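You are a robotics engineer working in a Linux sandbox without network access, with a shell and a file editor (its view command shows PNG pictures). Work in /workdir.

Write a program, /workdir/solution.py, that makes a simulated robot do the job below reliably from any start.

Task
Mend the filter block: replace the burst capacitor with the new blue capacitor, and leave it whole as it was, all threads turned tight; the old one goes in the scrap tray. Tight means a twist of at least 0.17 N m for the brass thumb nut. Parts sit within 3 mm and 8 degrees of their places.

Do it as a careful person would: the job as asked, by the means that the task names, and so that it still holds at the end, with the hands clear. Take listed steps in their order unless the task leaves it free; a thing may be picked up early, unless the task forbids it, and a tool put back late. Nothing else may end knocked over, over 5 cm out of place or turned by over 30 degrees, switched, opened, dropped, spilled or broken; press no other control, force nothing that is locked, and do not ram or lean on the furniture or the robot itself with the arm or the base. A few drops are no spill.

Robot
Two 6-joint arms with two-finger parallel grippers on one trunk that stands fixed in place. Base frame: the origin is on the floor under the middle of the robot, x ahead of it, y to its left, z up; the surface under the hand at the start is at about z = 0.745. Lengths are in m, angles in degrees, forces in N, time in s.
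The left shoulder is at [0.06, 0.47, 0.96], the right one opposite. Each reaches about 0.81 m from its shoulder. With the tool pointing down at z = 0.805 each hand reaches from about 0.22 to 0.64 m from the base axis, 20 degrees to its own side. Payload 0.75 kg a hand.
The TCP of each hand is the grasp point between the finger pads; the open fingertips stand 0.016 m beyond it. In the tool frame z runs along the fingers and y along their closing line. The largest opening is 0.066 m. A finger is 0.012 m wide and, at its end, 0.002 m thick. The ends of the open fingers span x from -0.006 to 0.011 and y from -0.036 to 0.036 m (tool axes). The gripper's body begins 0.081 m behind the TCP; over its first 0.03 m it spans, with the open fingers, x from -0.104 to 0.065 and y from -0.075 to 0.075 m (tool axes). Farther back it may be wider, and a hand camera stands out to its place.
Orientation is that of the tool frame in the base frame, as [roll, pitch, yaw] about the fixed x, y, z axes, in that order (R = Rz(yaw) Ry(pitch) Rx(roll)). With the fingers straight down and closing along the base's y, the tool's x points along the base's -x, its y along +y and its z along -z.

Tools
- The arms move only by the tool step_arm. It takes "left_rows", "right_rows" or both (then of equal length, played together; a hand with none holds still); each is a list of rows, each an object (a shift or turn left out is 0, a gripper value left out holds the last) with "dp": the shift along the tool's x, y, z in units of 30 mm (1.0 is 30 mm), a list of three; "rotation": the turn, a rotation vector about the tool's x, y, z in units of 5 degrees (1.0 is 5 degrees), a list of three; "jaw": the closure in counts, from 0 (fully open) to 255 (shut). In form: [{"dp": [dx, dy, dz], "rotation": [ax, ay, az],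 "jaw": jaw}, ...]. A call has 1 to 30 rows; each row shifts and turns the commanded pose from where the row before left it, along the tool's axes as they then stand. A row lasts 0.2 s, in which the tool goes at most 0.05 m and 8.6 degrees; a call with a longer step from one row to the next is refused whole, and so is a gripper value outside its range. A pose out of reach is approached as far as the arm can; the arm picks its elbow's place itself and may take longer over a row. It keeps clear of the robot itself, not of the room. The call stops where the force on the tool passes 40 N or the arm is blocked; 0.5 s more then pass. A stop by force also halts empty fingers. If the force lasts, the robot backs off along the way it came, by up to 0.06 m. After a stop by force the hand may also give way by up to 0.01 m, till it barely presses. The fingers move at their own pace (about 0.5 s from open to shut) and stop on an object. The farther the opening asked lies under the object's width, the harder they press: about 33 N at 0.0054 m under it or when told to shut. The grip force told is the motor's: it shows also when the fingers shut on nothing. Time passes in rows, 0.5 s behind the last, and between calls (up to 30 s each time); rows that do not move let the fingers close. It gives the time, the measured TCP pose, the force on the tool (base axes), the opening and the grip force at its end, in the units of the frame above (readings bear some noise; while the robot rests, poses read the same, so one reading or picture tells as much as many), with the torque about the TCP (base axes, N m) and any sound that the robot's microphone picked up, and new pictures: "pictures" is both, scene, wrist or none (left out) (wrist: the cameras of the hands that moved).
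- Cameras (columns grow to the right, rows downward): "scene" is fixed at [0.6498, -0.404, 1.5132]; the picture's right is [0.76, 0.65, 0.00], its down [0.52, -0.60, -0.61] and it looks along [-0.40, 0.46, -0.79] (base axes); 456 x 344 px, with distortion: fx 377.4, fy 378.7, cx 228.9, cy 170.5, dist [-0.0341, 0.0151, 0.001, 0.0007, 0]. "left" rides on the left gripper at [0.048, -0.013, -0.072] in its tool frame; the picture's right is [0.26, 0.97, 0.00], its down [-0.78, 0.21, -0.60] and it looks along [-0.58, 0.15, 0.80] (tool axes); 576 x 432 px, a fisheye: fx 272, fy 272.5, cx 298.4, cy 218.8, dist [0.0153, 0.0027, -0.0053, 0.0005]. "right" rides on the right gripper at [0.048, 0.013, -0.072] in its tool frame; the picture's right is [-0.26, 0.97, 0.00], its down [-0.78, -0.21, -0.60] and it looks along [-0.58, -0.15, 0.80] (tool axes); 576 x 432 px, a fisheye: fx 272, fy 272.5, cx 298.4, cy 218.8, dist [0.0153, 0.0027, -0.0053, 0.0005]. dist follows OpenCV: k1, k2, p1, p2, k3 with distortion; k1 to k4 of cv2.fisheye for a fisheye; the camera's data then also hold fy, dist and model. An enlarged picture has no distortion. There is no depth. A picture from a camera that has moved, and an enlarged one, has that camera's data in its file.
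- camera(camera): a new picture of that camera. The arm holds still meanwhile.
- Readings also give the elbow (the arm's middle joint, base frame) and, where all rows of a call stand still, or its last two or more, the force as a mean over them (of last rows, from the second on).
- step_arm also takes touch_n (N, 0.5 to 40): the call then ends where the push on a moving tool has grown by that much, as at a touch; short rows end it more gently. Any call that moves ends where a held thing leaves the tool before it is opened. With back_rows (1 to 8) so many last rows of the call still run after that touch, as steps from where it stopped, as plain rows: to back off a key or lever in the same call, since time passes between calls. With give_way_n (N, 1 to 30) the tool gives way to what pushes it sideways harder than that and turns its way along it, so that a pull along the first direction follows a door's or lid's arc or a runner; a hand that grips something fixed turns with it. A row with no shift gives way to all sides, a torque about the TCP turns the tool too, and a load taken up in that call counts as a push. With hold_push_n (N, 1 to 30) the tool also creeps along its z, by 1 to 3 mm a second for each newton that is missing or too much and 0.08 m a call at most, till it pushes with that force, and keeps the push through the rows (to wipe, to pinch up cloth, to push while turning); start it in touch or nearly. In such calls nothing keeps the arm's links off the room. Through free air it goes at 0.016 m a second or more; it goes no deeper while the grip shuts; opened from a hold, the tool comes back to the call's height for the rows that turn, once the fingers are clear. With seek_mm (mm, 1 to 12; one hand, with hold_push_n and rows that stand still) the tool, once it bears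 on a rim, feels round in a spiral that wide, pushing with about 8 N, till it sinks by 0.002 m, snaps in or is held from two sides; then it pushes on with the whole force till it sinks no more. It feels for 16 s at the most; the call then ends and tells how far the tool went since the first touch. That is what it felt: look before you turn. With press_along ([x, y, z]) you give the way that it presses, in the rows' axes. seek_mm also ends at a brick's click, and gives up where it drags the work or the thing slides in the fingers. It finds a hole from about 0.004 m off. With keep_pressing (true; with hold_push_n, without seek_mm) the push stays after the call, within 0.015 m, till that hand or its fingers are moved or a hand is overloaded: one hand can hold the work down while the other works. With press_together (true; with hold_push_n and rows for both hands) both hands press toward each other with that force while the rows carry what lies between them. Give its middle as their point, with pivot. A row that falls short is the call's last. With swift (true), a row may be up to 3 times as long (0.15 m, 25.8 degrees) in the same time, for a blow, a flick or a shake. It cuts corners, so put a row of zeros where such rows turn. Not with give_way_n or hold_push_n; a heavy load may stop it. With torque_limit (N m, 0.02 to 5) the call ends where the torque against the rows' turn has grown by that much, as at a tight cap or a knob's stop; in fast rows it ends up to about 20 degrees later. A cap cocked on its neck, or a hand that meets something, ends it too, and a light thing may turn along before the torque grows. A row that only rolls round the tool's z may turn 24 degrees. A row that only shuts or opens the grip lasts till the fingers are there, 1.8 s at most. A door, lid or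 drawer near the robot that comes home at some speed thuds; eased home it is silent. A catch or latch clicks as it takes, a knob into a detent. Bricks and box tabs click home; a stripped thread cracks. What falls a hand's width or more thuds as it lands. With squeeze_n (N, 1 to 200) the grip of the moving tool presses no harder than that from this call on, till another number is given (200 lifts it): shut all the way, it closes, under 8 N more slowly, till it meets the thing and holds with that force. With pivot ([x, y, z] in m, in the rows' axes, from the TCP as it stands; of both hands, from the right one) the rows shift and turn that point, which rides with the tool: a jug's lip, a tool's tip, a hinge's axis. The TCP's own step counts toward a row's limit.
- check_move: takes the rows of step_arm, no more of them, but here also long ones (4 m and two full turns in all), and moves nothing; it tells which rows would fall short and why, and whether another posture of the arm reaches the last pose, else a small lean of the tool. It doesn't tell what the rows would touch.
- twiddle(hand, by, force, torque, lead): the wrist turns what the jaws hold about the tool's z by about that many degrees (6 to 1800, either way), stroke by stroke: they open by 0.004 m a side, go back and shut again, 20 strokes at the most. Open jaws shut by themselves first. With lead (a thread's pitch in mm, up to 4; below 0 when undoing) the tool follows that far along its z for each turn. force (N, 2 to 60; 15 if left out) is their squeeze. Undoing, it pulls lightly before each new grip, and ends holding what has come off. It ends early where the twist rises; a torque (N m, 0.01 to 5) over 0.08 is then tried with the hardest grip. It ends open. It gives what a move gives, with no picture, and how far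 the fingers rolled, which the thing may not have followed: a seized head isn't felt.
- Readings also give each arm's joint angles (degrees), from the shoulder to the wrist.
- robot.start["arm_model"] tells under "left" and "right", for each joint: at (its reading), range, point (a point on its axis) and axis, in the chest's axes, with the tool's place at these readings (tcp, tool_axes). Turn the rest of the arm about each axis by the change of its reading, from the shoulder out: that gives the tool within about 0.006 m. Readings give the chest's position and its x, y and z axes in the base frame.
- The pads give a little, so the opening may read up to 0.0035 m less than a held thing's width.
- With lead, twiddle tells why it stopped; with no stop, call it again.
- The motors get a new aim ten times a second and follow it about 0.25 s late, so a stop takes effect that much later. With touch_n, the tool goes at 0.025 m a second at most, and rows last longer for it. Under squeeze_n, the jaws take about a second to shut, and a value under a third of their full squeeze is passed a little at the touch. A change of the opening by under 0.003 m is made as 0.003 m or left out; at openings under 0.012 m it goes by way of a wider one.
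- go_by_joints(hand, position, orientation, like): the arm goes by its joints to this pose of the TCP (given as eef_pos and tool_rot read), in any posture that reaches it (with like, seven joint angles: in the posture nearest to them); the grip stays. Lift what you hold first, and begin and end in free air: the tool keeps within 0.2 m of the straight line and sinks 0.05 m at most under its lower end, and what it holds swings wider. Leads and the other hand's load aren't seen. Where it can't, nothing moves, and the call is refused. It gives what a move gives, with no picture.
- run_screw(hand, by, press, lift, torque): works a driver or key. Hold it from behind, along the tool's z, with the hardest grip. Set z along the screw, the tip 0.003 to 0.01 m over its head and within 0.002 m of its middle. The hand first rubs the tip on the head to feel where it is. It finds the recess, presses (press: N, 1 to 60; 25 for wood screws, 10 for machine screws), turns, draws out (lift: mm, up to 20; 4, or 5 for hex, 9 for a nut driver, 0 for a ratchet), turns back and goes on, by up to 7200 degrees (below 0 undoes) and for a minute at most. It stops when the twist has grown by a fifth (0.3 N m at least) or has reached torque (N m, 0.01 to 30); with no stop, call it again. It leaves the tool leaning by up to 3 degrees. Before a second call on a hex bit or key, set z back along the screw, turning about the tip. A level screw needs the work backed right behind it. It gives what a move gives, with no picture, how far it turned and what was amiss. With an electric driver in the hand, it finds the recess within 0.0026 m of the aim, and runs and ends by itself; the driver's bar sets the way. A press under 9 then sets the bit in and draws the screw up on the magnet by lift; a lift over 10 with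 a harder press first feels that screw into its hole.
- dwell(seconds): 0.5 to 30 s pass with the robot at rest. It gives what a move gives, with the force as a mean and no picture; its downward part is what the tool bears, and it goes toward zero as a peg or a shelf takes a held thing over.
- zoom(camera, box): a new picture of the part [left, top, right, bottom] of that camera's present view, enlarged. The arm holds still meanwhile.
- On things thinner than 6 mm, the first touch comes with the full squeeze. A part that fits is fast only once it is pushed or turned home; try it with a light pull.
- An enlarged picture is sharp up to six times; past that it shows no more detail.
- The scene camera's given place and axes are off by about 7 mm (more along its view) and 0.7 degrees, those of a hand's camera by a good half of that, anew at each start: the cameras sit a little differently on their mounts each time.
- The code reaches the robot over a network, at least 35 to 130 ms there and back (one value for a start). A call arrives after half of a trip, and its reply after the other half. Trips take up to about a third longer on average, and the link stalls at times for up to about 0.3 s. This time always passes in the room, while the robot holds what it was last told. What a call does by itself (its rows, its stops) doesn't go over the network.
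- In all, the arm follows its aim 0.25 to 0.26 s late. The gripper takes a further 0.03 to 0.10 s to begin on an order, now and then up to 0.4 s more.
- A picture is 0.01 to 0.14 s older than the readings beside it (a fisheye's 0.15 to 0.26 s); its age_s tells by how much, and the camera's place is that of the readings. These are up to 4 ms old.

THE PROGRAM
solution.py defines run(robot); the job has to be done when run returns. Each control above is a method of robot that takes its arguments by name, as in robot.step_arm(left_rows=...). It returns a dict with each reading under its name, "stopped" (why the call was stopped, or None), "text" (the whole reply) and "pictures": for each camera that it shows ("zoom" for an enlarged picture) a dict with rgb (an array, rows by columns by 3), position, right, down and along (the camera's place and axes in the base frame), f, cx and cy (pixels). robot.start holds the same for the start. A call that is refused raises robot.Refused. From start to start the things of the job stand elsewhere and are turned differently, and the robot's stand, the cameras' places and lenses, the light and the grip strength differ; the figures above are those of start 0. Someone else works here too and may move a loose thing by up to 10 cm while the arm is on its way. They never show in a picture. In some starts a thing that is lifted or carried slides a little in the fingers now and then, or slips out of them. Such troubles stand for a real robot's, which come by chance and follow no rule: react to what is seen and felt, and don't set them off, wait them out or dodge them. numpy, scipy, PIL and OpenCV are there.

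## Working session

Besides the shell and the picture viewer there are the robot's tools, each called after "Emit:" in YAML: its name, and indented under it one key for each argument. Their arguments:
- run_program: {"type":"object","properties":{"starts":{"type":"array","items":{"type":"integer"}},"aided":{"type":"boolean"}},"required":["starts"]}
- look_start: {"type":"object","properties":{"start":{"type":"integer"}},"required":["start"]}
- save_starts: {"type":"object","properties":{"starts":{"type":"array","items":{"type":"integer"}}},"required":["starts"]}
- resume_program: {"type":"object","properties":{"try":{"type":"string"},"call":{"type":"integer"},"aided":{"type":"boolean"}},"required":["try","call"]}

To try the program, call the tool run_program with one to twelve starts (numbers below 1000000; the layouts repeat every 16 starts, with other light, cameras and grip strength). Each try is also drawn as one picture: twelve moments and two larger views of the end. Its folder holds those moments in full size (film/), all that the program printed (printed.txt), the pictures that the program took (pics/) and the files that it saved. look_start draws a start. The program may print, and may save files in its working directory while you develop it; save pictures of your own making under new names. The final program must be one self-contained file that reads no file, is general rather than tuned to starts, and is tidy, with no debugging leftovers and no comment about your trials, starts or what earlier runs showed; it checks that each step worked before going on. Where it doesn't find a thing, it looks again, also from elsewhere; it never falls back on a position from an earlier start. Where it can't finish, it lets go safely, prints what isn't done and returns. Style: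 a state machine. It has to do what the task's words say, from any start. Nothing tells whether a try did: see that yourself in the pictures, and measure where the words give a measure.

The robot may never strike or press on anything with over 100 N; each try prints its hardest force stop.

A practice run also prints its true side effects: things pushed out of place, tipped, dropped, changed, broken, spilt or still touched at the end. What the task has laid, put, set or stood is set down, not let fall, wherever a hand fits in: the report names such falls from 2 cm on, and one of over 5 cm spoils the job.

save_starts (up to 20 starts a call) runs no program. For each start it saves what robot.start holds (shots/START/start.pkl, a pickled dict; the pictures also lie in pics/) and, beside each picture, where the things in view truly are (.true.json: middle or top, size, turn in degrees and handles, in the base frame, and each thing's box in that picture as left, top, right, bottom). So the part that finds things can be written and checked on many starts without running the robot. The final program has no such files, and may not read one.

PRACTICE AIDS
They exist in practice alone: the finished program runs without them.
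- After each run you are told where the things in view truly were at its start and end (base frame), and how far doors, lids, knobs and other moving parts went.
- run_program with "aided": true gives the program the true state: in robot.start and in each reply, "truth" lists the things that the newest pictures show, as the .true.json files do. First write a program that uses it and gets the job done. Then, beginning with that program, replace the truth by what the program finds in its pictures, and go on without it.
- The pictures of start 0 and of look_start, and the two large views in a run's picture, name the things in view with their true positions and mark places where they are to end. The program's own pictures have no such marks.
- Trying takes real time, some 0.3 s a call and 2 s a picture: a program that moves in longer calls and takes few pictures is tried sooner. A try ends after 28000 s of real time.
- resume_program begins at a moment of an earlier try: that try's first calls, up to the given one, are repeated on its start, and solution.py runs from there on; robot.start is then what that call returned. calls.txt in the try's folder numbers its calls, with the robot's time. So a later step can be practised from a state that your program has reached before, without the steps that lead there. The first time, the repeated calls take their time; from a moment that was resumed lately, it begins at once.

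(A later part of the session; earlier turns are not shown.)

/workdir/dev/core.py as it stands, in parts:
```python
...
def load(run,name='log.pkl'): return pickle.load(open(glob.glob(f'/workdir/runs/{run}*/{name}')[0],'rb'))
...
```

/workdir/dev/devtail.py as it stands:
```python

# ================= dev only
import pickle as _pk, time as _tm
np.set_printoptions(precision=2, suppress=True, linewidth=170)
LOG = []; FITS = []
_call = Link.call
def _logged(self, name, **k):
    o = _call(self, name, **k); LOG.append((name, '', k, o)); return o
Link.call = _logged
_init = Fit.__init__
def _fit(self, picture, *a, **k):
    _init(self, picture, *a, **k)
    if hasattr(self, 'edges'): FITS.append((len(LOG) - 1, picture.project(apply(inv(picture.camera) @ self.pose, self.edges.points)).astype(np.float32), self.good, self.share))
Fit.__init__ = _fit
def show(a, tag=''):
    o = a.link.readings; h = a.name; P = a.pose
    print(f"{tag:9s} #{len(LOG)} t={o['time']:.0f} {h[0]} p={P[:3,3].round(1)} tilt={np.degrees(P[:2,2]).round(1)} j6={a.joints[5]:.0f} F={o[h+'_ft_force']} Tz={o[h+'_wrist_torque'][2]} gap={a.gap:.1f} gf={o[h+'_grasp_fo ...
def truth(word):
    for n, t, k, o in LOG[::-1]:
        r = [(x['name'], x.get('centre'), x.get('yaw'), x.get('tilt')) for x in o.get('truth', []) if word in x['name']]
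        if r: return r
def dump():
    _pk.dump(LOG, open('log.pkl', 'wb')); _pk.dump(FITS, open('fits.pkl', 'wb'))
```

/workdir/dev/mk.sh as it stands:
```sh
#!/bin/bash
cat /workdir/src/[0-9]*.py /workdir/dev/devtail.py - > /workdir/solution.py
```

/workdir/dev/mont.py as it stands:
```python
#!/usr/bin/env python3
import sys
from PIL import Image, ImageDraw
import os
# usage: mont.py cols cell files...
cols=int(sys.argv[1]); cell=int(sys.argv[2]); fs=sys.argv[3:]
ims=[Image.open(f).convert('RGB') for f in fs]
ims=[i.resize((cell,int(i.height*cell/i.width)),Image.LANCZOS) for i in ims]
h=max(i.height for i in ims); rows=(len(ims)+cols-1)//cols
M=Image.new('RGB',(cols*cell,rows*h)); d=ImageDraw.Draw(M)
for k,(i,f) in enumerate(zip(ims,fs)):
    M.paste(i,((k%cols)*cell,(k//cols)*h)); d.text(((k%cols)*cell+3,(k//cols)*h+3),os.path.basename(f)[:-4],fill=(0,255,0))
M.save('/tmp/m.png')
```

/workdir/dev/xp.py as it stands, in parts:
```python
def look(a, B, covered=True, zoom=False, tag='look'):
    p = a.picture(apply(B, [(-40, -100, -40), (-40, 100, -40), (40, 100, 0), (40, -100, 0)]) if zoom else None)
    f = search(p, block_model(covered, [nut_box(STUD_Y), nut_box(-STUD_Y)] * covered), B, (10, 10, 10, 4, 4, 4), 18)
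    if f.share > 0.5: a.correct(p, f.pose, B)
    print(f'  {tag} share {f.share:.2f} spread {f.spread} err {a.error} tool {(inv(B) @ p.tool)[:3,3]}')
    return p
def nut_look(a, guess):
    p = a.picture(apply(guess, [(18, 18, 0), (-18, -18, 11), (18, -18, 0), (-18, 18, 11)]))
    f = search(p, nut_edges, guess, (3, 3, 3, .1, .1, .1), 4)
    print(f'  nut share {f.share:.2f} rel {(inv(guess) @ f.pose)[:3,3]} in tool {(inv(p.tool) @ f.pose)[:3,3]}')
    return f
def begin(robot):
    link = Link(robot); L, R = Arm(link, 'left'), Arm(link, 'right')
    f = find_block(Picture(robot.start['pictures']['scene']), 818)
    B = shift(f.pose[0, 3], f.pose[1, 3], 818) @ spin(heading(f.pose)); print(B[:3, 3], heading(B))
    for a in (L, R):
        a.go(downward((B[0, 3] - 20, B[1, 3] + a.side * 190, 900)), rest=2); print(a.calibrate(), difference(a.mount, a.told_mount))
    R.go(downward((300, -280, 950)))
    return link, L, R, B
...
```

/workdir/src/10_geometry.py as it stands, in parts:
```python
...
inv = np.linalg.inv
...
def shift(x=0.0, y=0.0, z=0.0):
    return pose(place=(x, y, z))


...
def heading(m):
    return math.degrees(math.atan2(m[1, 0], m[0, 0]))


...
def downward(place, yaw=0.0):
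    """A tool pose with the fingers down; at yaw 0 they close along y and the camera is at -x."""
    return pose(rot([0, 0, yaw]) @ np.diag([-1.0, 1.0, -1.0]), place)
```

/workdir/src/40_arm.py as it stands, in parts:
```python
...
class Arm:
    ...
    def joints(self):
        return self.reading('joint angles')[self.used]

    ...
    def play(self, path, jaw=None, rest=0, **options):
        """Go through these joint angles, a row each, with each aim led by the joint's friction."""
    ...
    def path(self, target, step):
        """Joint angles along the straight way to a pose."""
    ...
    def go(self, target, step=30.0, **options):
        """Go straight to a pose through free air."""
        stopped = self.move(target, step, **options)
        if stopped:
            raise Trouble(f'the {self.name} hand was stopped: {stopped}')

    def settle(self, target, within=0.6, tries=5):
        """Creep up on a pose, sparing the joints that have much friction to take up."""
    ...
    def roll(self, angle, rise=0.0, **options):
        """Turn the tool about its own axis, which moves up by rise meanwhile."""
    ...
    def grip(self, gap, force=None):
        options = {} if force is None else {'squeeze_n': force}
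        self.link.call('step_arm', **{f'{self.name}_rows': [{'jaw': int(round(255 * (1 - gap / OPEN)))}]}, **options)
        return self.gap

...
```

```bash
cd /workdir/runs/011*; cut -c1-150 printed.txt | head -27; /workdir/dev/mont.py 4 400 $(ls pics/*zoom.png | sed -n '1p;4p;7p;10p')
```

```text
[369.42  42.65 818.  ] -0.06478126804848018
True [-0.41  2.18  0.82  0.18 -0.03  0.33]
True [-4.48 -2.76  2.87 -0.05 -0.25 -0.46]
          #6 t=8 l p=[367.4 107.2 858. ] tilt=[-0.5  0.4] j6=49 F=[-2.2, 3.7, 0.6] Tz=-0.06 gap=43.9 gf=0.0 
  look share 0.98 spread [0.13 0.17 0.24 0.19 0.18 0.13] err [-4.01 17.9   1.02 -0.23  3.25  3.84] tool [-6.13 82.3  41.24]
  look share 0.92 spread [0.17 0.24 0.27 0.24 0.4  0.24] err [-3.55 17.7   1.08 -0.15  4.02  3.94] tool [-5.66 82.1  41.3 ]
          #11 t=12 l p=[369.5 106.3 850.4] tilt=[ 0.4 -0.1] j6=50 F=[2.2, -4.0, -1.3] Tz=0.01 gap=43.9 gf=0.1 
  look share 0.97 spread [0.12 0.18 0.22 0.17 0.14 0.13] err [-3.63 18.74  0.05 -0.2   3.3   4.01] tool [-0.13 64.59 31.36]
wound     #14 t=15 l p=[368.3 108.2 849.8] tilt=[0.8 0.1] j6=-160 F=[0.3, -0.4, -1.2] Tz=0.06 gap=43.9 gf=0.1 
  look share 0.96 spread [0.11 0.13 0.2  0.15 0.38 0.17] err [-4.48 20.45  0.29 -1.33  3.65  4.09] tool [-2.54 66.17 31.82]
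down      #16 t=17 l p=[368.5 107.7 834.5] tilt=[-0.1  0.3] j6=-160 F=[-1.9, 3.6, -0.4] Tz=-0.02 gap=43.9 gf=0.2 
settled   #19 t=20 l p=[369.3 106.6 836.1] tilt=[0.  0.3] j6=-159 F=[-2.0, 2.8, 0.4] Tz=-0.04 gap=43.9 gf=0.0 
  look share 0.97 spread [0.11 0.14 0.18 0.15 0.39 0.18] err [-4.46 20.71  0.18 -1.27  3.6   4.18] tool [-0.68 62.88 18.33]
  nut share 0.83 rel [-0.73  0.15 -0.23] in tool [-0.63 -1.   18.56]
settled   #21 t=20 l p=[369.3 106.8 836. ] tilt=[0.1 0.3] j6=-159 F=[-2.0, 2.8, 0.4] Tz=-0.04 gap=43.9 gf=0.0 
grip      #22 t=22 l p=[370.4 107.7 835.9] tilt=[0.2 0.5] j6=-159 F=[-2.1, 2.9, 2.5] Tz=0.05 gap=22.5 gf=33.2 
turn      #23 t=23 l p=[370.8 108.3 836.3] tilt=[0.1 0.7] j6=-120 F=[-2.0, 3.3, 1.7] Tz=-0.09 gap=22.1 gf=32.6 
turn      #24 t=26 l p=[369.7 107.  836.6] tilt=[0.1 0.6] j6=160 F=[-0.8, 2.3, -0.1] Tz=-0.08 gap=22.1 gf=33.2 
[('brass thumb nut', [0.375, 0.094, 0.824], -137.0, 0), ('brass thumb nut', [0.375, -0.034, 0.823], -90.0, 0)]
open      #26 t=28 l p=[368.9 106.1 836.8] tilt=[-0.2  0.4] j6=160 F=[-1.8, 3.4, 0.0] Tz=-0.06 gap=38.2 gf=0.0 
  look share 0.97 spread [0.14 0.13 0.36 0.26 0.23 0.18] err [-3.75 20.7   0.44 -1.24  3.36  3.92] tool [-0.41 62.46 19.2 ]
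  nut share 0.49 rel [-0.25  0.41 -0.05] in tool [-1.67 -0.78 18.25]
back      #30 t=32 l p=[370.7 105.6 837. ] tilt=[0.3 0.4] j6=-159 F=[-1.9, 2.2, 0.5] Tz=0.07 gap=38.2 gf=0.2 
  look share 0.95 spread [0.11 0.13 0.18 0.15 0.38 0.19] err [-4.33 20.95  0.27 -1.25  3.66  4.09] tool [ 0.12 62.01 19.07]
grip      #35 t=37 l p=[370.1 107.6 836.7] tilt=[-0.1  0.8] j6=-159 F=[0.5, 1.1, -0.1] Tz=-0.06 gap=22.1 gf=32.6 
turn      #36 t=38 l p=[370.2 108.4 836.9] tilt=[-0.2  0.9] j6=-119 F=[0.4, 2.2, 0.7] Tz=-0.07 gap=22.1 gf=33.7 
turn      #37 t=41 l p=[369.7 107.3 837.4] tilt=[-0.4  0.7] j6=161 F=[2.5, -0.5, 1.2] Tz=-0.05 gap=22.1 gf=33.0 
```

View /tmp/m.png

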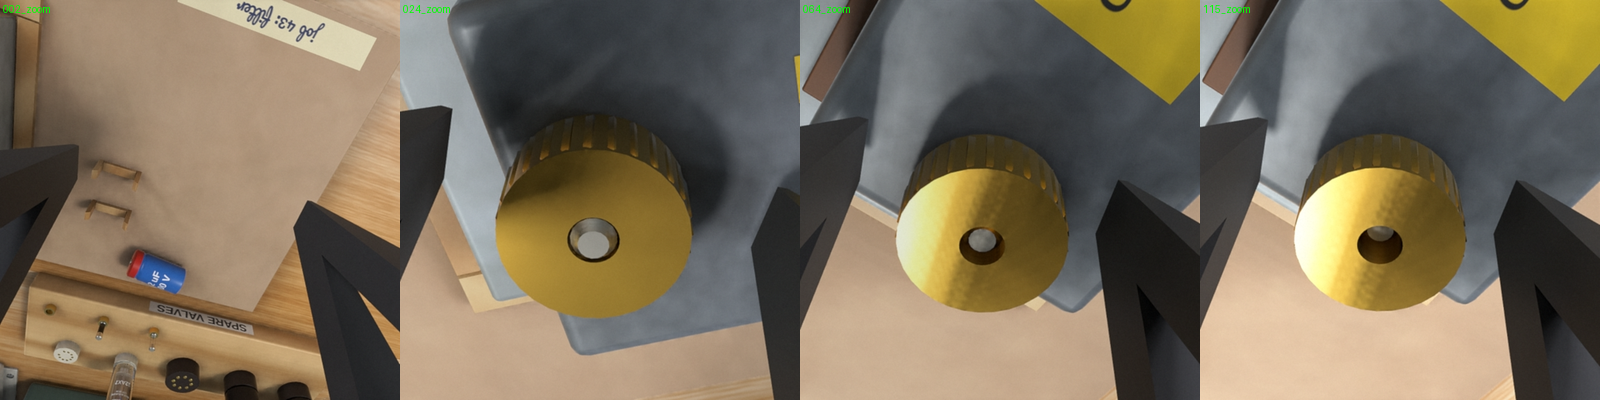

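```bash
cd /workdir/dev; cat >> devtail.py <<'EOF'
def snap(name, *things):
    link = [t for t in things if isinstance(t, Link)][0] if any(isinstance(t, Link) for t in things) else things[0].link
    r, link.robot = link.robot, None
    _pk.dump(things, open(f'snap_{name}.pkl', 'wb')); link.robot = r
    print(f'snap {name} at call {BASE + len(LOG)}')
BASE = 0
def restore(robot, path, base=0):
    global BASE
    BASE = base
    class U(_pk.Unpickler):
        def find_class(self, m, n): return globals()[n] if n in globals() and not m.startswith(('numpy', 'scipy', 'builtins')) else super().find_class(m, n)
    things = U(open(path, 'rb')).load()
    link = [t for t in things if isinstance(t, Link)][0] if any(isinstance(t, Link) for t in things) else things[0].link
    link.robot = robot
    return things
EOF
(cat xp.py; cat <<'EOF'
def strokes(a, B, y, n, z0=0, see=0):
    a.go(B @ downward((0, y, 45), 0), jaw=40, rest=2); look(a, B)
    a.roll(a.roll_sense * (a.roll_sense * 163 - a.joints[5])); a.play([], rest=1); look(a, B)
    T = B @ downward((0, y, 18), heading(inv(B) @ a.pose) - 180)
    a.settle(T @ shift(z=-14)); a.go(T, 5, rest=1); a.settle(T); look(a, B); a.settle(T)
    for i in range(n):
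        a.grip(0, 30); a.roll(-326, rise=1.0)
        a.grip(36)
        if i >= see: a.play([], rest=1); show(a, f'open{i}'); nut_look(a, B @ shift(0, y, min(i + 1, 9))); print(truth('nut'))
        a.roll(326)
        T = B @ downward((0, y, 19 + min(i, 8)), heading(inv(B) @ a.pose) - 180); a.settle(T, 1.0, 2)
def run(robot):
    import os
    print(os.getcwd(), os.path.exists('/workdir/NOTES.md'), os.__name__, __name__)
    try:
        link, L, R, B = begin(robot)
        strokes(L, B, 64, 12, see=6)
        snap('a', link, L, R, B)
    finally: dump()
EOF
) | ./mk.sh
```

```text
(no output)
```

Emit:
run_program:
  starts: [0]
  aided: true

```text
start 0: the program crashed; ended at 151 s after 98 calls; force stops 0; side effects: none; picture: runs/012_start0/film.png
truly, at the start (base frame, m): grey filter cover middle [0.375, 0.03, 0.8], turned -90.0 degrees; blue capacitor middle [0.472, 0.245, 0.768], turned 171.0 degrees; brass thumb nut middle [0.375, 0.094, 0.823], turned -90.0 degrees; brass thumb nut middle [0.375, -0.034, 0.823], turned -90.0 degrees; scrap tray top [0.398, -0.195, 0.761], turned -90.0 degrees; scrap tray middle [0.398, -0.195, 0.769], turned -90.0 degrees; filter block middle [0.403, 0.03, 0.793], turned -90.0 degrees; filter board middle [0.388, 0.03, 0.761], turned -90.0 degrees; speaker plug middle [0.528, -0.17, 0.752], turned -177.0 degrees; dummy load middle [0.608, -0.09, 0.781], turned -90.0 degrees; speaker lead middle [0.574, -0.315, 0.748]; spare preamp valve middle [0.585, 0.245, 0.798], turned -90.0 degrees; spare rectifier valve middle [0.58, 0.36, 0.815], turned -90.0 degrees; amplifier plug middle [0.705, 0.022, 0.793], turned -90.0 degrees; valve rack middle [0.565, 0.3, 0.756], turned -90.0 degrees; spare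 power valve middle [0.58, 0.42, 0.817], turned -90.0 degrees
truly, at the end (base frame, m): grey filter cover middle [0.375, 0.029, 0.8], turned -90.0 degrees; blue capacitor middle [0.472, 0.245, 0.768], turned 171.0 degrees; brass thumb nut middle [0.374, 0.093, 0.829], turned 141.0 degrees; brass thumb nut middle [0.375, -0.035, 0.823], turned -90.0 degrees; scrap tray top [0.398, -0.195, 0.761], turned -90.0 degrees; filter block middle [0.403, 0.029, 0.793], turned -90.0 degrees; filter board middle [0.388, 0.03, 0.761], turned -90.0 degrees; scrap tray middle [0.398, -0.195, 0.769], turned -90.0 degrees; spare preamp valve middle [0.585, 0.245, 0.798], turned -90.0 degrees; valve rack middle [0.565, 0.3, 0.756], turned -90.0 degrees; dummy load middle [0.608, -0.09, 0.781], turned -90.0 degrees; speaker plug middle [0.528, -0.17, 0.752], turned -177.0 degrees; spare rectifier valve middle [0.58, 0.36, 0.815], turned -90.0 degrees; amplifier plug middle [0.705, 0.022, 0.793], turned -90.0 degrees; bench outlet switch middle [0.709, 0.1, 0.784], turned to -12.0 degrees (shut -12.0, open 12.0); speaker lead middle [0.574, -0.315, 0.748]
truly, parts that move: test button slides from 0 (shut) to 2 (open) mm: -0 at the start, -0 to -0 on the way, -0 at the end; valve type knob turns from -50 (shut) to 100 (open) degrees: -0 at the start, -0 to -0 on the way, -0 at the end; bench outlet switch turns from -12 (shut) to 12 (open) degrees: -12 at the start, -12 to -12 on the way, -12 at the end
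11 40.62]
  look share 0.97 spread [0.11 0.13 0.18 0.14 0.39 0.19] err [-4.35 20.52  0.4  -1.28  3.6   4.16] tool [ 0.18 63.75 16.92]
open6     #62 t=94 l p=[369.  107.5 842.4] tilt=[-0.3  1.2] j6=170 F=[-1.5, 2.2, -0.6] Tz=-0.01 gap=36.2 gf=0.0 
  nut share 0.40 rel [-1.21 -0.61 -0.3 ] in tool [ 0.87  0.12 18.26]
[('brass thumb nut', [0.374, 0.093, 0.829], -37.0, 0), ('brass thumb nut', [0.375, -0.034, 0.823], -90.0, 0)]
open7     #70 t=106 l p=[370.  105.6 843.7] tilt=[0.3 0.6] j6=171 F=[-0.1, 0.9, 0.9] Tz=-0.05 gap=36.4 gf=0.0 
  nut share 0.44 rel [-0.71 -0.73 -0.53] in tool [-1.26  0.01 18.44]
[('brass thumb nut', [0.374, 0.094, 0.829], -76.0, 0), ('brass thumb nut', [0.375, -0.035, 0.823], -90.0, 0)]
open8     #76 t=116 l p=[369.3 106.4 843.9] tilt=[0.  0.8] j6=171 F=[-0.2, 0.0, -0.5] Tz=-0.04 gap=35.5 gf=0.1 
  nut share 0.31 rel [-0.46 -1.43 -1.  ] in tool [ 0.61 -0.34 17.87]
[('brass thumb nut', [0.374, 0.094, 0.829], -118.0, 0), ('brass thumb nut', [0.375, -0.035, 0.823], -90.0, 0)]
open9     #82 t=126 l p=[368.9 107.1 844.5] tilt=[-0.2  1. ] j6=171 F=[-0.4, -0.2, -1.4] Tz=-0.01 gap=35.8 gf=0.1 
  nut share 0.39 rel [-1.07 -0.73 -1.98] in tool [ 0.59 -0.04 19.52]
[('brass thumb nut', [0.374, 0.093, 0.829], -152.0, 0), ('brass thumb nut', [0.375, -0.035, 0.823], -90.0, 0)]
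open10    #88 t=135 l p=[368.6 107.4 845.3] tilt=[-0.2  1. ] j6=171 F=[-0.1, 0.5, -0.2] Tz=-0.05 gap=36.4 gf=0.1 
  nut share 0.38 rel [-0.93 -0.69 -1.68] in tool [ 1.04 -0.16 20.01]
[('brass thumb nut', [0.374, 0.093, 0.829], 175.0, 0), ('brass thumb nut', [0.375, -0.035, 0.823], -90.0, 0)]
open11    #96 t=147 l p=[368.8 106.7 845.9] tilt=[-0.5  0.5] j6=171 F=[-0.2, 0.9, -0.3] Tz=-0.03 gap=36.2 gf=0.1 
  nut share 0.39 rel [-1.07 -1.02 -1.86] in tool [ 0.63 -0.45 20.7 ]
[('brass thumb nut', [0.374, 0.093, 0.829], 141.0, 0), ('brass thumb nut', [0.375, -0.035, 0.823], -90.0, 0)]
Traceback (most recent call last):
  File "solution.py", line 735, in run
    snap('a', link, L, R, B)
    ~~~~^^^^^^^^^^^^^^^^^^^^
  File "solution.py", line 672, in snap
    _pk.dump(things, open(f'snap_{name}.pkl', 'wb')); link.robot = r
    ~~~~~~~~^^^^^^^^^^^^^^^^^^^^^^^^^^^^^^^^^^^^^^^^
_pickle.PicklingError: Can't pickle <class '<run_path>.Link'>: import of module '<run_path>' failed
```

```bash
cd /workdir/runs/012*; cut -c1-170 printed.txt | head -12; ls; /workdir/dev/mont.py 6 300 $(ls pics/*zoom.png | tail -6)
```

```text
/workdir/runs/012_start0 True os <run_path>
[369.42  42.65 818.  ] -0.06478126804848018
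True [-0.4   2.19  0.83  0.18 -0.04  0.33]
True [-4.48 -2.74  2.87 -0.04 -0.25 -0.46]
  look share 0.98 spread [0.13 0.17 0.24 0.19 0.19 0.13] err [-4.04 17.74  1.01 -0.22  3.23  3.83] tool [-6.43 82.47 40.85]
  look share 0.97 spread [0.13 0.14 0.25 0.19 0.38 0.15] err [-4.8  19.8   0.76 -1.52  3.49  3.94] tool [-5.73 82.11 40.62]
  look share 0.97 spread [0.11 0.13 0.18 0.14 0.39 0.19] err [-4.35 20.52  0.4  -1.28  3.6   4.16] tool [ 0.18 63.75 16.92]
open6     #62 t=94 l p=[369.  107.5 842.4] tilt=[-0.3  1.2] j6=170 F=[-1.5, 2.2, -0.6] Tz=-0.01 gap=36.2 gf=0.0 
  nut share 0.40 rel [-1.21 -0.61 -0.3 ] in tool [ 0.87  0.12 18.26]
[('brass thumb nut', [0.374, 0.093, 0.829], -37.0, 0), ('brass thumb nut', [0.375, -0.034, 0.823], -90.0, 0)]
open7     #70 t=106 l p=[370.  105.6 843.7] tilt=[0.3 0.6] j6=171 F=[-0.1, 0.9, 0.9] Tz=-0.05 gap=36.4 gf=0.0 
  nut share 0.44 rel [-0.71 -0.73 -0.53] in tool [-1.26  0.01 18.44]
calls.txt
film
film.png
fits.pkl
log.pkl
pics
printed.txt
snap_a.pkl
solution.py
```

View /tmp/m.png

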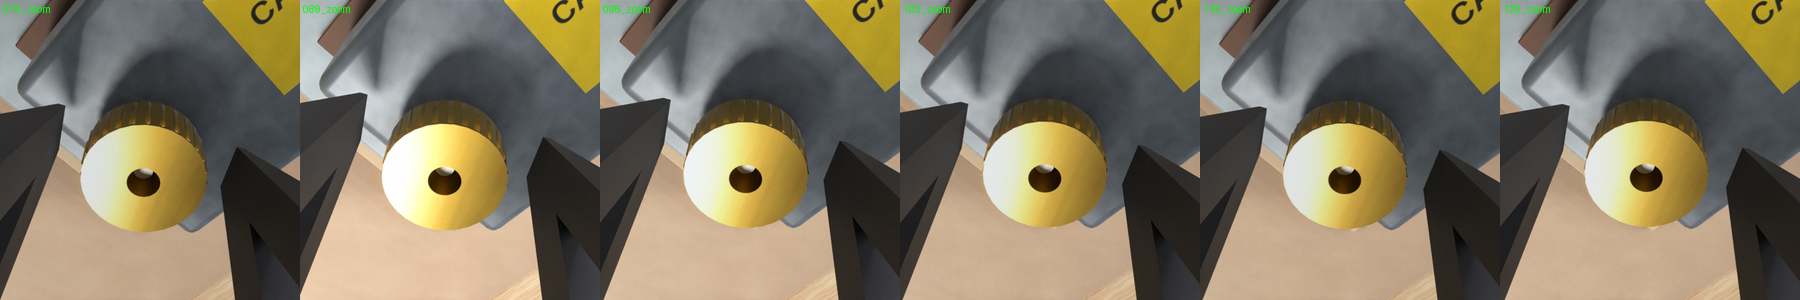

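```bash
cd /workdir; ls; ls dev src runs; cat src/10_geometry.py src/20_pictures.py
```

```text
dev
pics
runs
shots
solution.py
src
start0
dev:
core.py
devtail.py
geo.py
mk.sh
mont.py
t1.py
t2.pkl
t2.py
t3.pkl
t3.py
t4.py
t5.py
t6.py
t7.py
trk.py
xlib.py
xp.py

runs:
002_start0
003_start0
004_start0
005_start0
006_start0
007_start0
007_start2
008_start0
008_start2
011_start0
012_start0

src:
10_geometry.py
20_pictures.py
30_parts.py
40_arm.py
"""Replace the burst capacitor of the filter block and close the block again.

Lengths are in mm and angles in degrees.  The motor readings are too coarse for the job, so every
fine move is steered by fitting edge models of the parts to the pictures of the hand cameras.
"""
import math

import cv2
import numpy as np
from scipy.ndimage import gaussian_filter1d, map_coordinates
from scipy.spatial.transform import Rotation

inv = np.linalg.inv
norm = np.linalg.norm
UP = np.array([0.0, 0.0, 1.0])


class Trouble(Exception):
    """A step did not work."""


# ---------------------------------------------------------------- rigid poses

def pose(turn=None, place=(0, 0, 0)):
    m = np.eye(4)
    m[:3, 3] = place
    if turn is not None:
        m[:3, :3] = turn
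    return m


def shift(x=0.0, y=0.0, z=0.0):
    return pose(place=(x, y, z))


def rot(vector):
    return Rotation.from_rotvec(vector, degrees=True).as_matrix()


def rotvec(matrix):
    return Rotation.from_matrix(matrix[:3, :3]).as_rotvec(degrees=True)


def spin(angle):
    return pose(rot([0, 0, angle]))


def twist(six):
    return pose(rot(six[3:]), six[:3])


def apply(m, points):
    return np.asarray(points, float) @ m[:3, :3].T + m[:3, 3]


def difference(target, now):
    """The shift and the turn, in the outer frame's axes, that lead from one pose to another."""
    return np.r_[target[:3, 3] - now[:3, 3], rotvec(target[:3, :3] @ now[:3, :3].T)]


def displaced(m, six):
    return pose(rot(six[3:]) @ m[:3, :3], m[:3, 3] + six[:3])


def from_axes(axes, place):
    u, _, v = np.linalg.svd(np.array(axes, float).T)
    return pose(u @ v, place)


def heading(m):
    return math.degrees(math.atan2(m[1, 0], m[0, 0]))


def wrap(angle, period=360.0):
    return (angle + period / 2) % period - period / 2


def angle_between(a, b):
    return math.degrees(math.atan2(norm(np.cross(a, b)), np.dot(a, b)))


def downward(place, yaw=0.0):
    """A tool pose with the fingers down; at yaw 0 they close along y and the camera is at -x."""
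    return pose(rot([0, 0, yaw]) @ np.diag([-1.0, 1.0, -1.0]), place)


# ---------------------------------------------------------------- pictures and edge fitting

class Picture:
    """A picture with its lens and the camera pose that came with it."""

    def __init__(self, data):
        self.rgb = np.asarray(data['rgb'], np.float32)
        self.focal = np.array([data['f'], data.get('fy', data['f'])])
        self.centre = np.array([data['cx'], data['cy']])
        self.fisheye = data.get('model') == 'fisheye'
        self.dist = data.get('dist')
        self.camera = from_axes([data['right'], data['down'], data['along']],
                                1000 * np.array(data['position']))
        self.tool = None
        self.gap = None
        self.maps = {}

    def project(self, points):
        """Pixels of points that are given in the camera's frame."""
        p = np.asarray(points, float)
        if self.fisheye:
            r = np.maximum(np.hypot(p[..., 0], p[..., 1]), 1e-9)
            t = np.arctan2(r, p[..., 2])
            flat = p[..., :2] * (t * np.polyval([*self.dist[::-1], 1], t * t) / r)[..., None]
        else:
            flat = p[..., :2] / np.maximum(p[..., 2:], 1e-3)
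            if self.dist is not None:
                r2 = (flat ** 2).sum(-1, keepdims=True).clip(0, 2)
                flat = flat * (1 + self.dist[0] * r2 + self.dist[1] * r2 ** 2)
        return flat * self.focal + self.centre

    def pixels(self, points):
        """Pixels of points that are given in the base frame."""
        return self.project(apply(inv(self.camera), points))

    def map(self, name):
        """A colour measure over the whole picture."""
        if name not in self.maps:
            self.maps[name] = MEASURES[name](*self.rgb.transpose(2, 0, 1))
        return self.maps[name]

    def sample(self, name, pixels):
        return map_coordinates(self.map(name), [pixels[..., 1], pixels[..., 0]], order=1, cval=np.nan)

    def under_fingers(self, pixels):
        hidden = np.zeros(pixels.shape[:-1], bool)
        if self.tool is None:
            return hidden
        to_camera = inv(self.camera) @ self.tool
        if 'fingers' not in self.maps:
            mask = np.zeros(self.rgb.shape[:2], np.uint8)
            for side in (-1, 1):
                solid = (FINGER_SOLID + [0, self.gap / 2, 0]) * [1, side, 1]
                for near, far in zip(solid, solid[1:]):
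                    corners = self.project(apply(to_camera, np.vstack([near, far])))
                    cv2.fillConvexPoly(mask, cv2.convexHull(corners.clip(-9999, 9999).astype(np.int32)), 1)
            self.maps['fingers'] = cv2.dilate(mask, np.ones((7, 7), np.uint8)).astype(np.float32)
        return self.sample('fingers', pixels) > 0


MEASURES = {
    'warm': lambda r, g, b: (r - b) / (r + b + 30),
    'yellow': lambda r, g, b: (np.minimum(r, g) - b) / (np.minimum(r, g) + b + 30),
    'red': lambda r, g, b: (r - np.maximum(g, b)) / (r + np.maximum(g, b) + 30),
    'blue': lambda r, g, b: (b - r) / (r + b + 30),
    'light': lambda r, g, b: 0.3 * np.log(r + g + b + 60),
}


class Edges:
    """Points along edges of a part.  Seen from the camera, the colour measure of each point is
    higher on the left of its direction than on the right."""

    def __init__(self, points, directions, measures):
        self.points, self.directions = np.asarray(points, float), np.asarray(directions, float)
        self.measures = np.broadcast_to(measures, len(self.points))

    def __add__(self, other):
        return Edges(np.vstack([self.points, other.points]), np.vstack([self.directions, other.directions]),
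                     np.concatenate([self.measures, other.measures]))

    def __getitem__(self, keep):
        return Edges(self.points[keep], self.directions[keep], self.measures[keep])

    def __neg__(self):
        return Edges(self.points, -self.directions, self.measures)

    def moved(self, m):
        return Edges(apply(m, self.points), self.directions @ m[:3, :3].T, self.measures)

    def unhidden(self, eye, boxes):
        """The points that no box (low corner, high corner) hides from the eye."""
        ray = eye - self.points
        ray = np.where(abs(ray) < 1e-6, 1e-6, ray)
        hidden = np.zeros(len(ray), bool)
        for low, high in boxes:
            a, b = (low - self.points) / ray, (high - self.points) / ray
            enter, leave = np.minimum(a, b).max(1), np.maximum(a, b).min(1)
            hidden |= (leave > np.maximum(enter, 0.5 / norm(ray, axis=1))) & (enter < 1)
        return self[~hidden]

    def facing_away(self, eye):
        """Of an anticlockwise level outline, the points whose wall below is turned from the eye."""
        outward = np.cross(self.directions, UP)
        return self[((eye - self.points) * outward).sum(1) <= 0]


def segment(a, b, measure, step=2.0, margin=1.5):
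    a, b = np.array(a, float), np.array(b, float)
    length = norm(b - a)
    along = np.linspace(margin, length - margin, max(2, int(length / step)))
    direction = (b - a) / length
    return Edges(a + along[:, None] * direction, np.tile(direction, (len(along), 1)), measure)


def rectangle(x0, x1, y0, y1, z, measure, step=2.0, margin=2.0):
    corners = [(x0, y0, z), (x1, y0, z), (x1, y1, z), (x0, y1, z)]
    sides = [segment(corners[i], corners[(i + 1) % 4], measure, step, margin) for i in range(4)]
    return sides[0] + sides[1] + sides[2] + sides[3]


def circle(centre, radius, measure, count=48):
    a = np.arange(count) * 2 * math.pi / count
    radial = np.c_[np.cos(a), np.sin(a), 0 * a]
    return Edges(np.array(centre) + radius * radial, np.cross(UP, radial), measure)


def edge_pixels(picture, to_camera, edges):
    """Where the edges fall in the picture, and their unit normals toward the higher measure."""
    at = picture.project(apply(to_camera, edges.points))
    along = picture.project(apply(to_camera, edges.points + 0.1 * edges.directions)) - at
    along /= norm(along, axis=1)[:, None] + 1e-12
    return at, along[:, ::-1] * [1, -1]


def sample_edges(picture, edges, pixels):
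    values = np.empty(pixels.shape[:-1], np.float32)
    for name in set(edges.measures):
        values[edges.measures == name] = picture.sample(name, pixels[edges.measures == name])
    return values


def in_view(picture, to_camera, edges, past_fingers=True):
    local = apply(to_camera, edges.points)
    at = picture.project(local)
    size = np.array(picture.rgb.shape[1::-1])
    seen = (local[:, 2] > 0.42 * norm(local, axis=1)) & (at > 7).all(1) & (at < size - 8).all(1)
    if past_fingers:
        seen &= ~picture.under_fingers(at)
    return edges[seen]


def find_steps(picture, to_camera, edges, reach):
    """For each edge point the best step in its colour measure within reach (pixels) across it."""
    at, normal = edge_pixels(picture, to_camera, edges)
    offsets = np.arange(-reach - 3, reach + 3.01, 0.5)
    across = at[:, None] + offsets[None, :, None] * normal[:, None]
    along = (normal[:, ::-1] * [-1, 1])[:, None]
    profile = sum(sample_edges(picture, edges, across + k * along) for k in (-1.5, 0, 1.5)) / 3
    slope = np.nan_to_num(2 * gaussian_filter1d(profile, 1.8, axis=1, order=1))
    peak = np.zeros_like(slope)
    peak[:, 3:-3] = (slope[:, 3:-3] >= slope[:, 2:-4]) & (slope[:, 3:-3] > slope[:, 4:-2])
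    score = peak * slope * np.exp(-0.5 * (offsets / reach) ** 2)
    i, rows = score.argmax(1).clip(1, len(offsets) - 2), np.arange(len(at))
    a, b, c = slope[rows, i - 1], slope[rows, i], slope[rows, i + 1]
    offset = offsets[i] + 0.25 * ((a - c) / np.minimum(a - 2 * b + c, -1e-9)).clip(-1, 1)
    return at + offset[:, None] * normal, normal, score.max(1) > 0.008


class Fit:
    """The pose of a part that best explains a picture.

    model(eye) gives the edges that can be seen from eye, both in the part's frame.  guess is the
    part's pose in the base frame, and slack tells how far off that may be along and about the
    part's axes.  share is the worst part of the edges that was found, over all directions of
    shift; spread is the uncertainty that is left."""

    def __init__(self, picture, model, guess, slack, reaches=(16, 10, 6, 3, 3), past_fingers=True):
        start = inv(picture.camera) @ guess
        slack = np.maximum(np.array(slack, float), 1e-3)
        six = np.zeros(6)
        self.pose, self.share, self.spread = guess, 0.0, slack
        for reach in reaches:
            to_camera = start @ twist(six)
            edges = in_view(picture, to_camera, model(inv(to_camera)[:3, 3]), past_fingers)
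            if len(edges.points) < 12:
                return
            targets, normal, found = find_steps(picture, to_camera, edges, reach)

            def misses(v):
                return ((picture.project(apply(start @ twist(v), edges.points)) - targets) * normal).sum(1)

            for scale in (reach / 2, reach / 3, reach / 5, reach / 5):
                miss = misses(six)
                slope = np.array([misses(six + d) - miss for d in 1e-3 * np.eye(6)]).T / 1e-3
                weight = found / (1 + (miss / scale) ** 2) ** 2 / (2 * scale) ** 2
                normal_matrix = slope.T @ (slope * weight[:, None]) + np.diag(slack ** -2)
                six = six - np.linalg.solve(normal_matrix, slope.T @ (weight * miss) + six / slack ** 2)
        self.edges, self.good = edges, found & (abs(misses(six)) < 1.2)
        self.pose = picture.camera @ start @ twist(six)
        self.spread = np.sqrt(np.diag(inv(normal_matrix)))
        pull = slope[:, :2] / (norm(slope[:, :2], axis=1)[:, None] + 1e-9)
        shares = np.linalg.solve(pull.T @ pull + np.eye(2), pull[self.good].T @ pull[self.good])
        self.share = float(np.linalg.eigvals(shares).real.min())


def contrast(picture, edges, poses, width):
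    """For each pose of a part, how well its edges part high from low colour measures."""
    scores = []
    for m in poses:
        at, normal = edge_pixels(picture, inv(picture.camera) @ m, edges)
        sides = sample_edges(picture, edges, at[:, None] + normal[:, None] * np.array([[width], [-width]]))
        scores.append(np.nan_to_num(sides[:, 0] - sides[:, 1]).clip(-0.15, 0.15).mean())
    return np.array(scores)


def search(picture, model, guess, slack, span, enough=0.6, past_fingers=True):
    """Like Fit, for a guess that may be off by up to span (mm) along the part's x and y."""
    best = Fit(picture, model, guess, slack, past_fingers=past_fingers)
    if best.share >= enough:
        return best
    to_camera = inv(picture.camera) @ guess
    edges = in_view(picture, to_camera, model(inv(to_camera)[:3, 3]), past_fingers)
    if len(edges.points) < 12:
        return best
    step = span / 6
    grid = np.mgrid[-6:7, -6:7].reshape(2, -1).T * step
    distance = np.median(norm(apply(to_camera, edges.points), axis=1))
    scores = contrast(picture, edges, [guess @ shift(*g) for g in grid], max(3.0, step * picture.focal[0] / distance))
    for _ in range(4):
        top = grid[scores.argmax()]
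        scores[norm(grid - top, axis=1) < 1.5 * step] = -1
        fit = Fit(picture, model, guess @ shift(*top), slack, past_fingers=past_fingers)
        best = max(best, fit, key=lambda f: f.share)
        if best.share >= enough:
            break
    return best


def plan_view(picture, measure, frame, half_x, half_y, cell=1.0):
    """The picture laid out on the plane z = 0 of frame: rows run along x and columns along y."""
    x, y = np.mgrid[-half_x:half_x + cell / 2:cell, -half_y:half_y + cell / 2:cell]
    local = apply(inv(picture.camera) @ frame, np.dstack([x, y, 0 * x]))
    at = picture.project(local)
    values = picture.sample(measure, at)
    values[(local[..., 2] < 0.42 * norm(local, axis=-1)) | picture.under_fingers(at)] = np.nan
    return values
```

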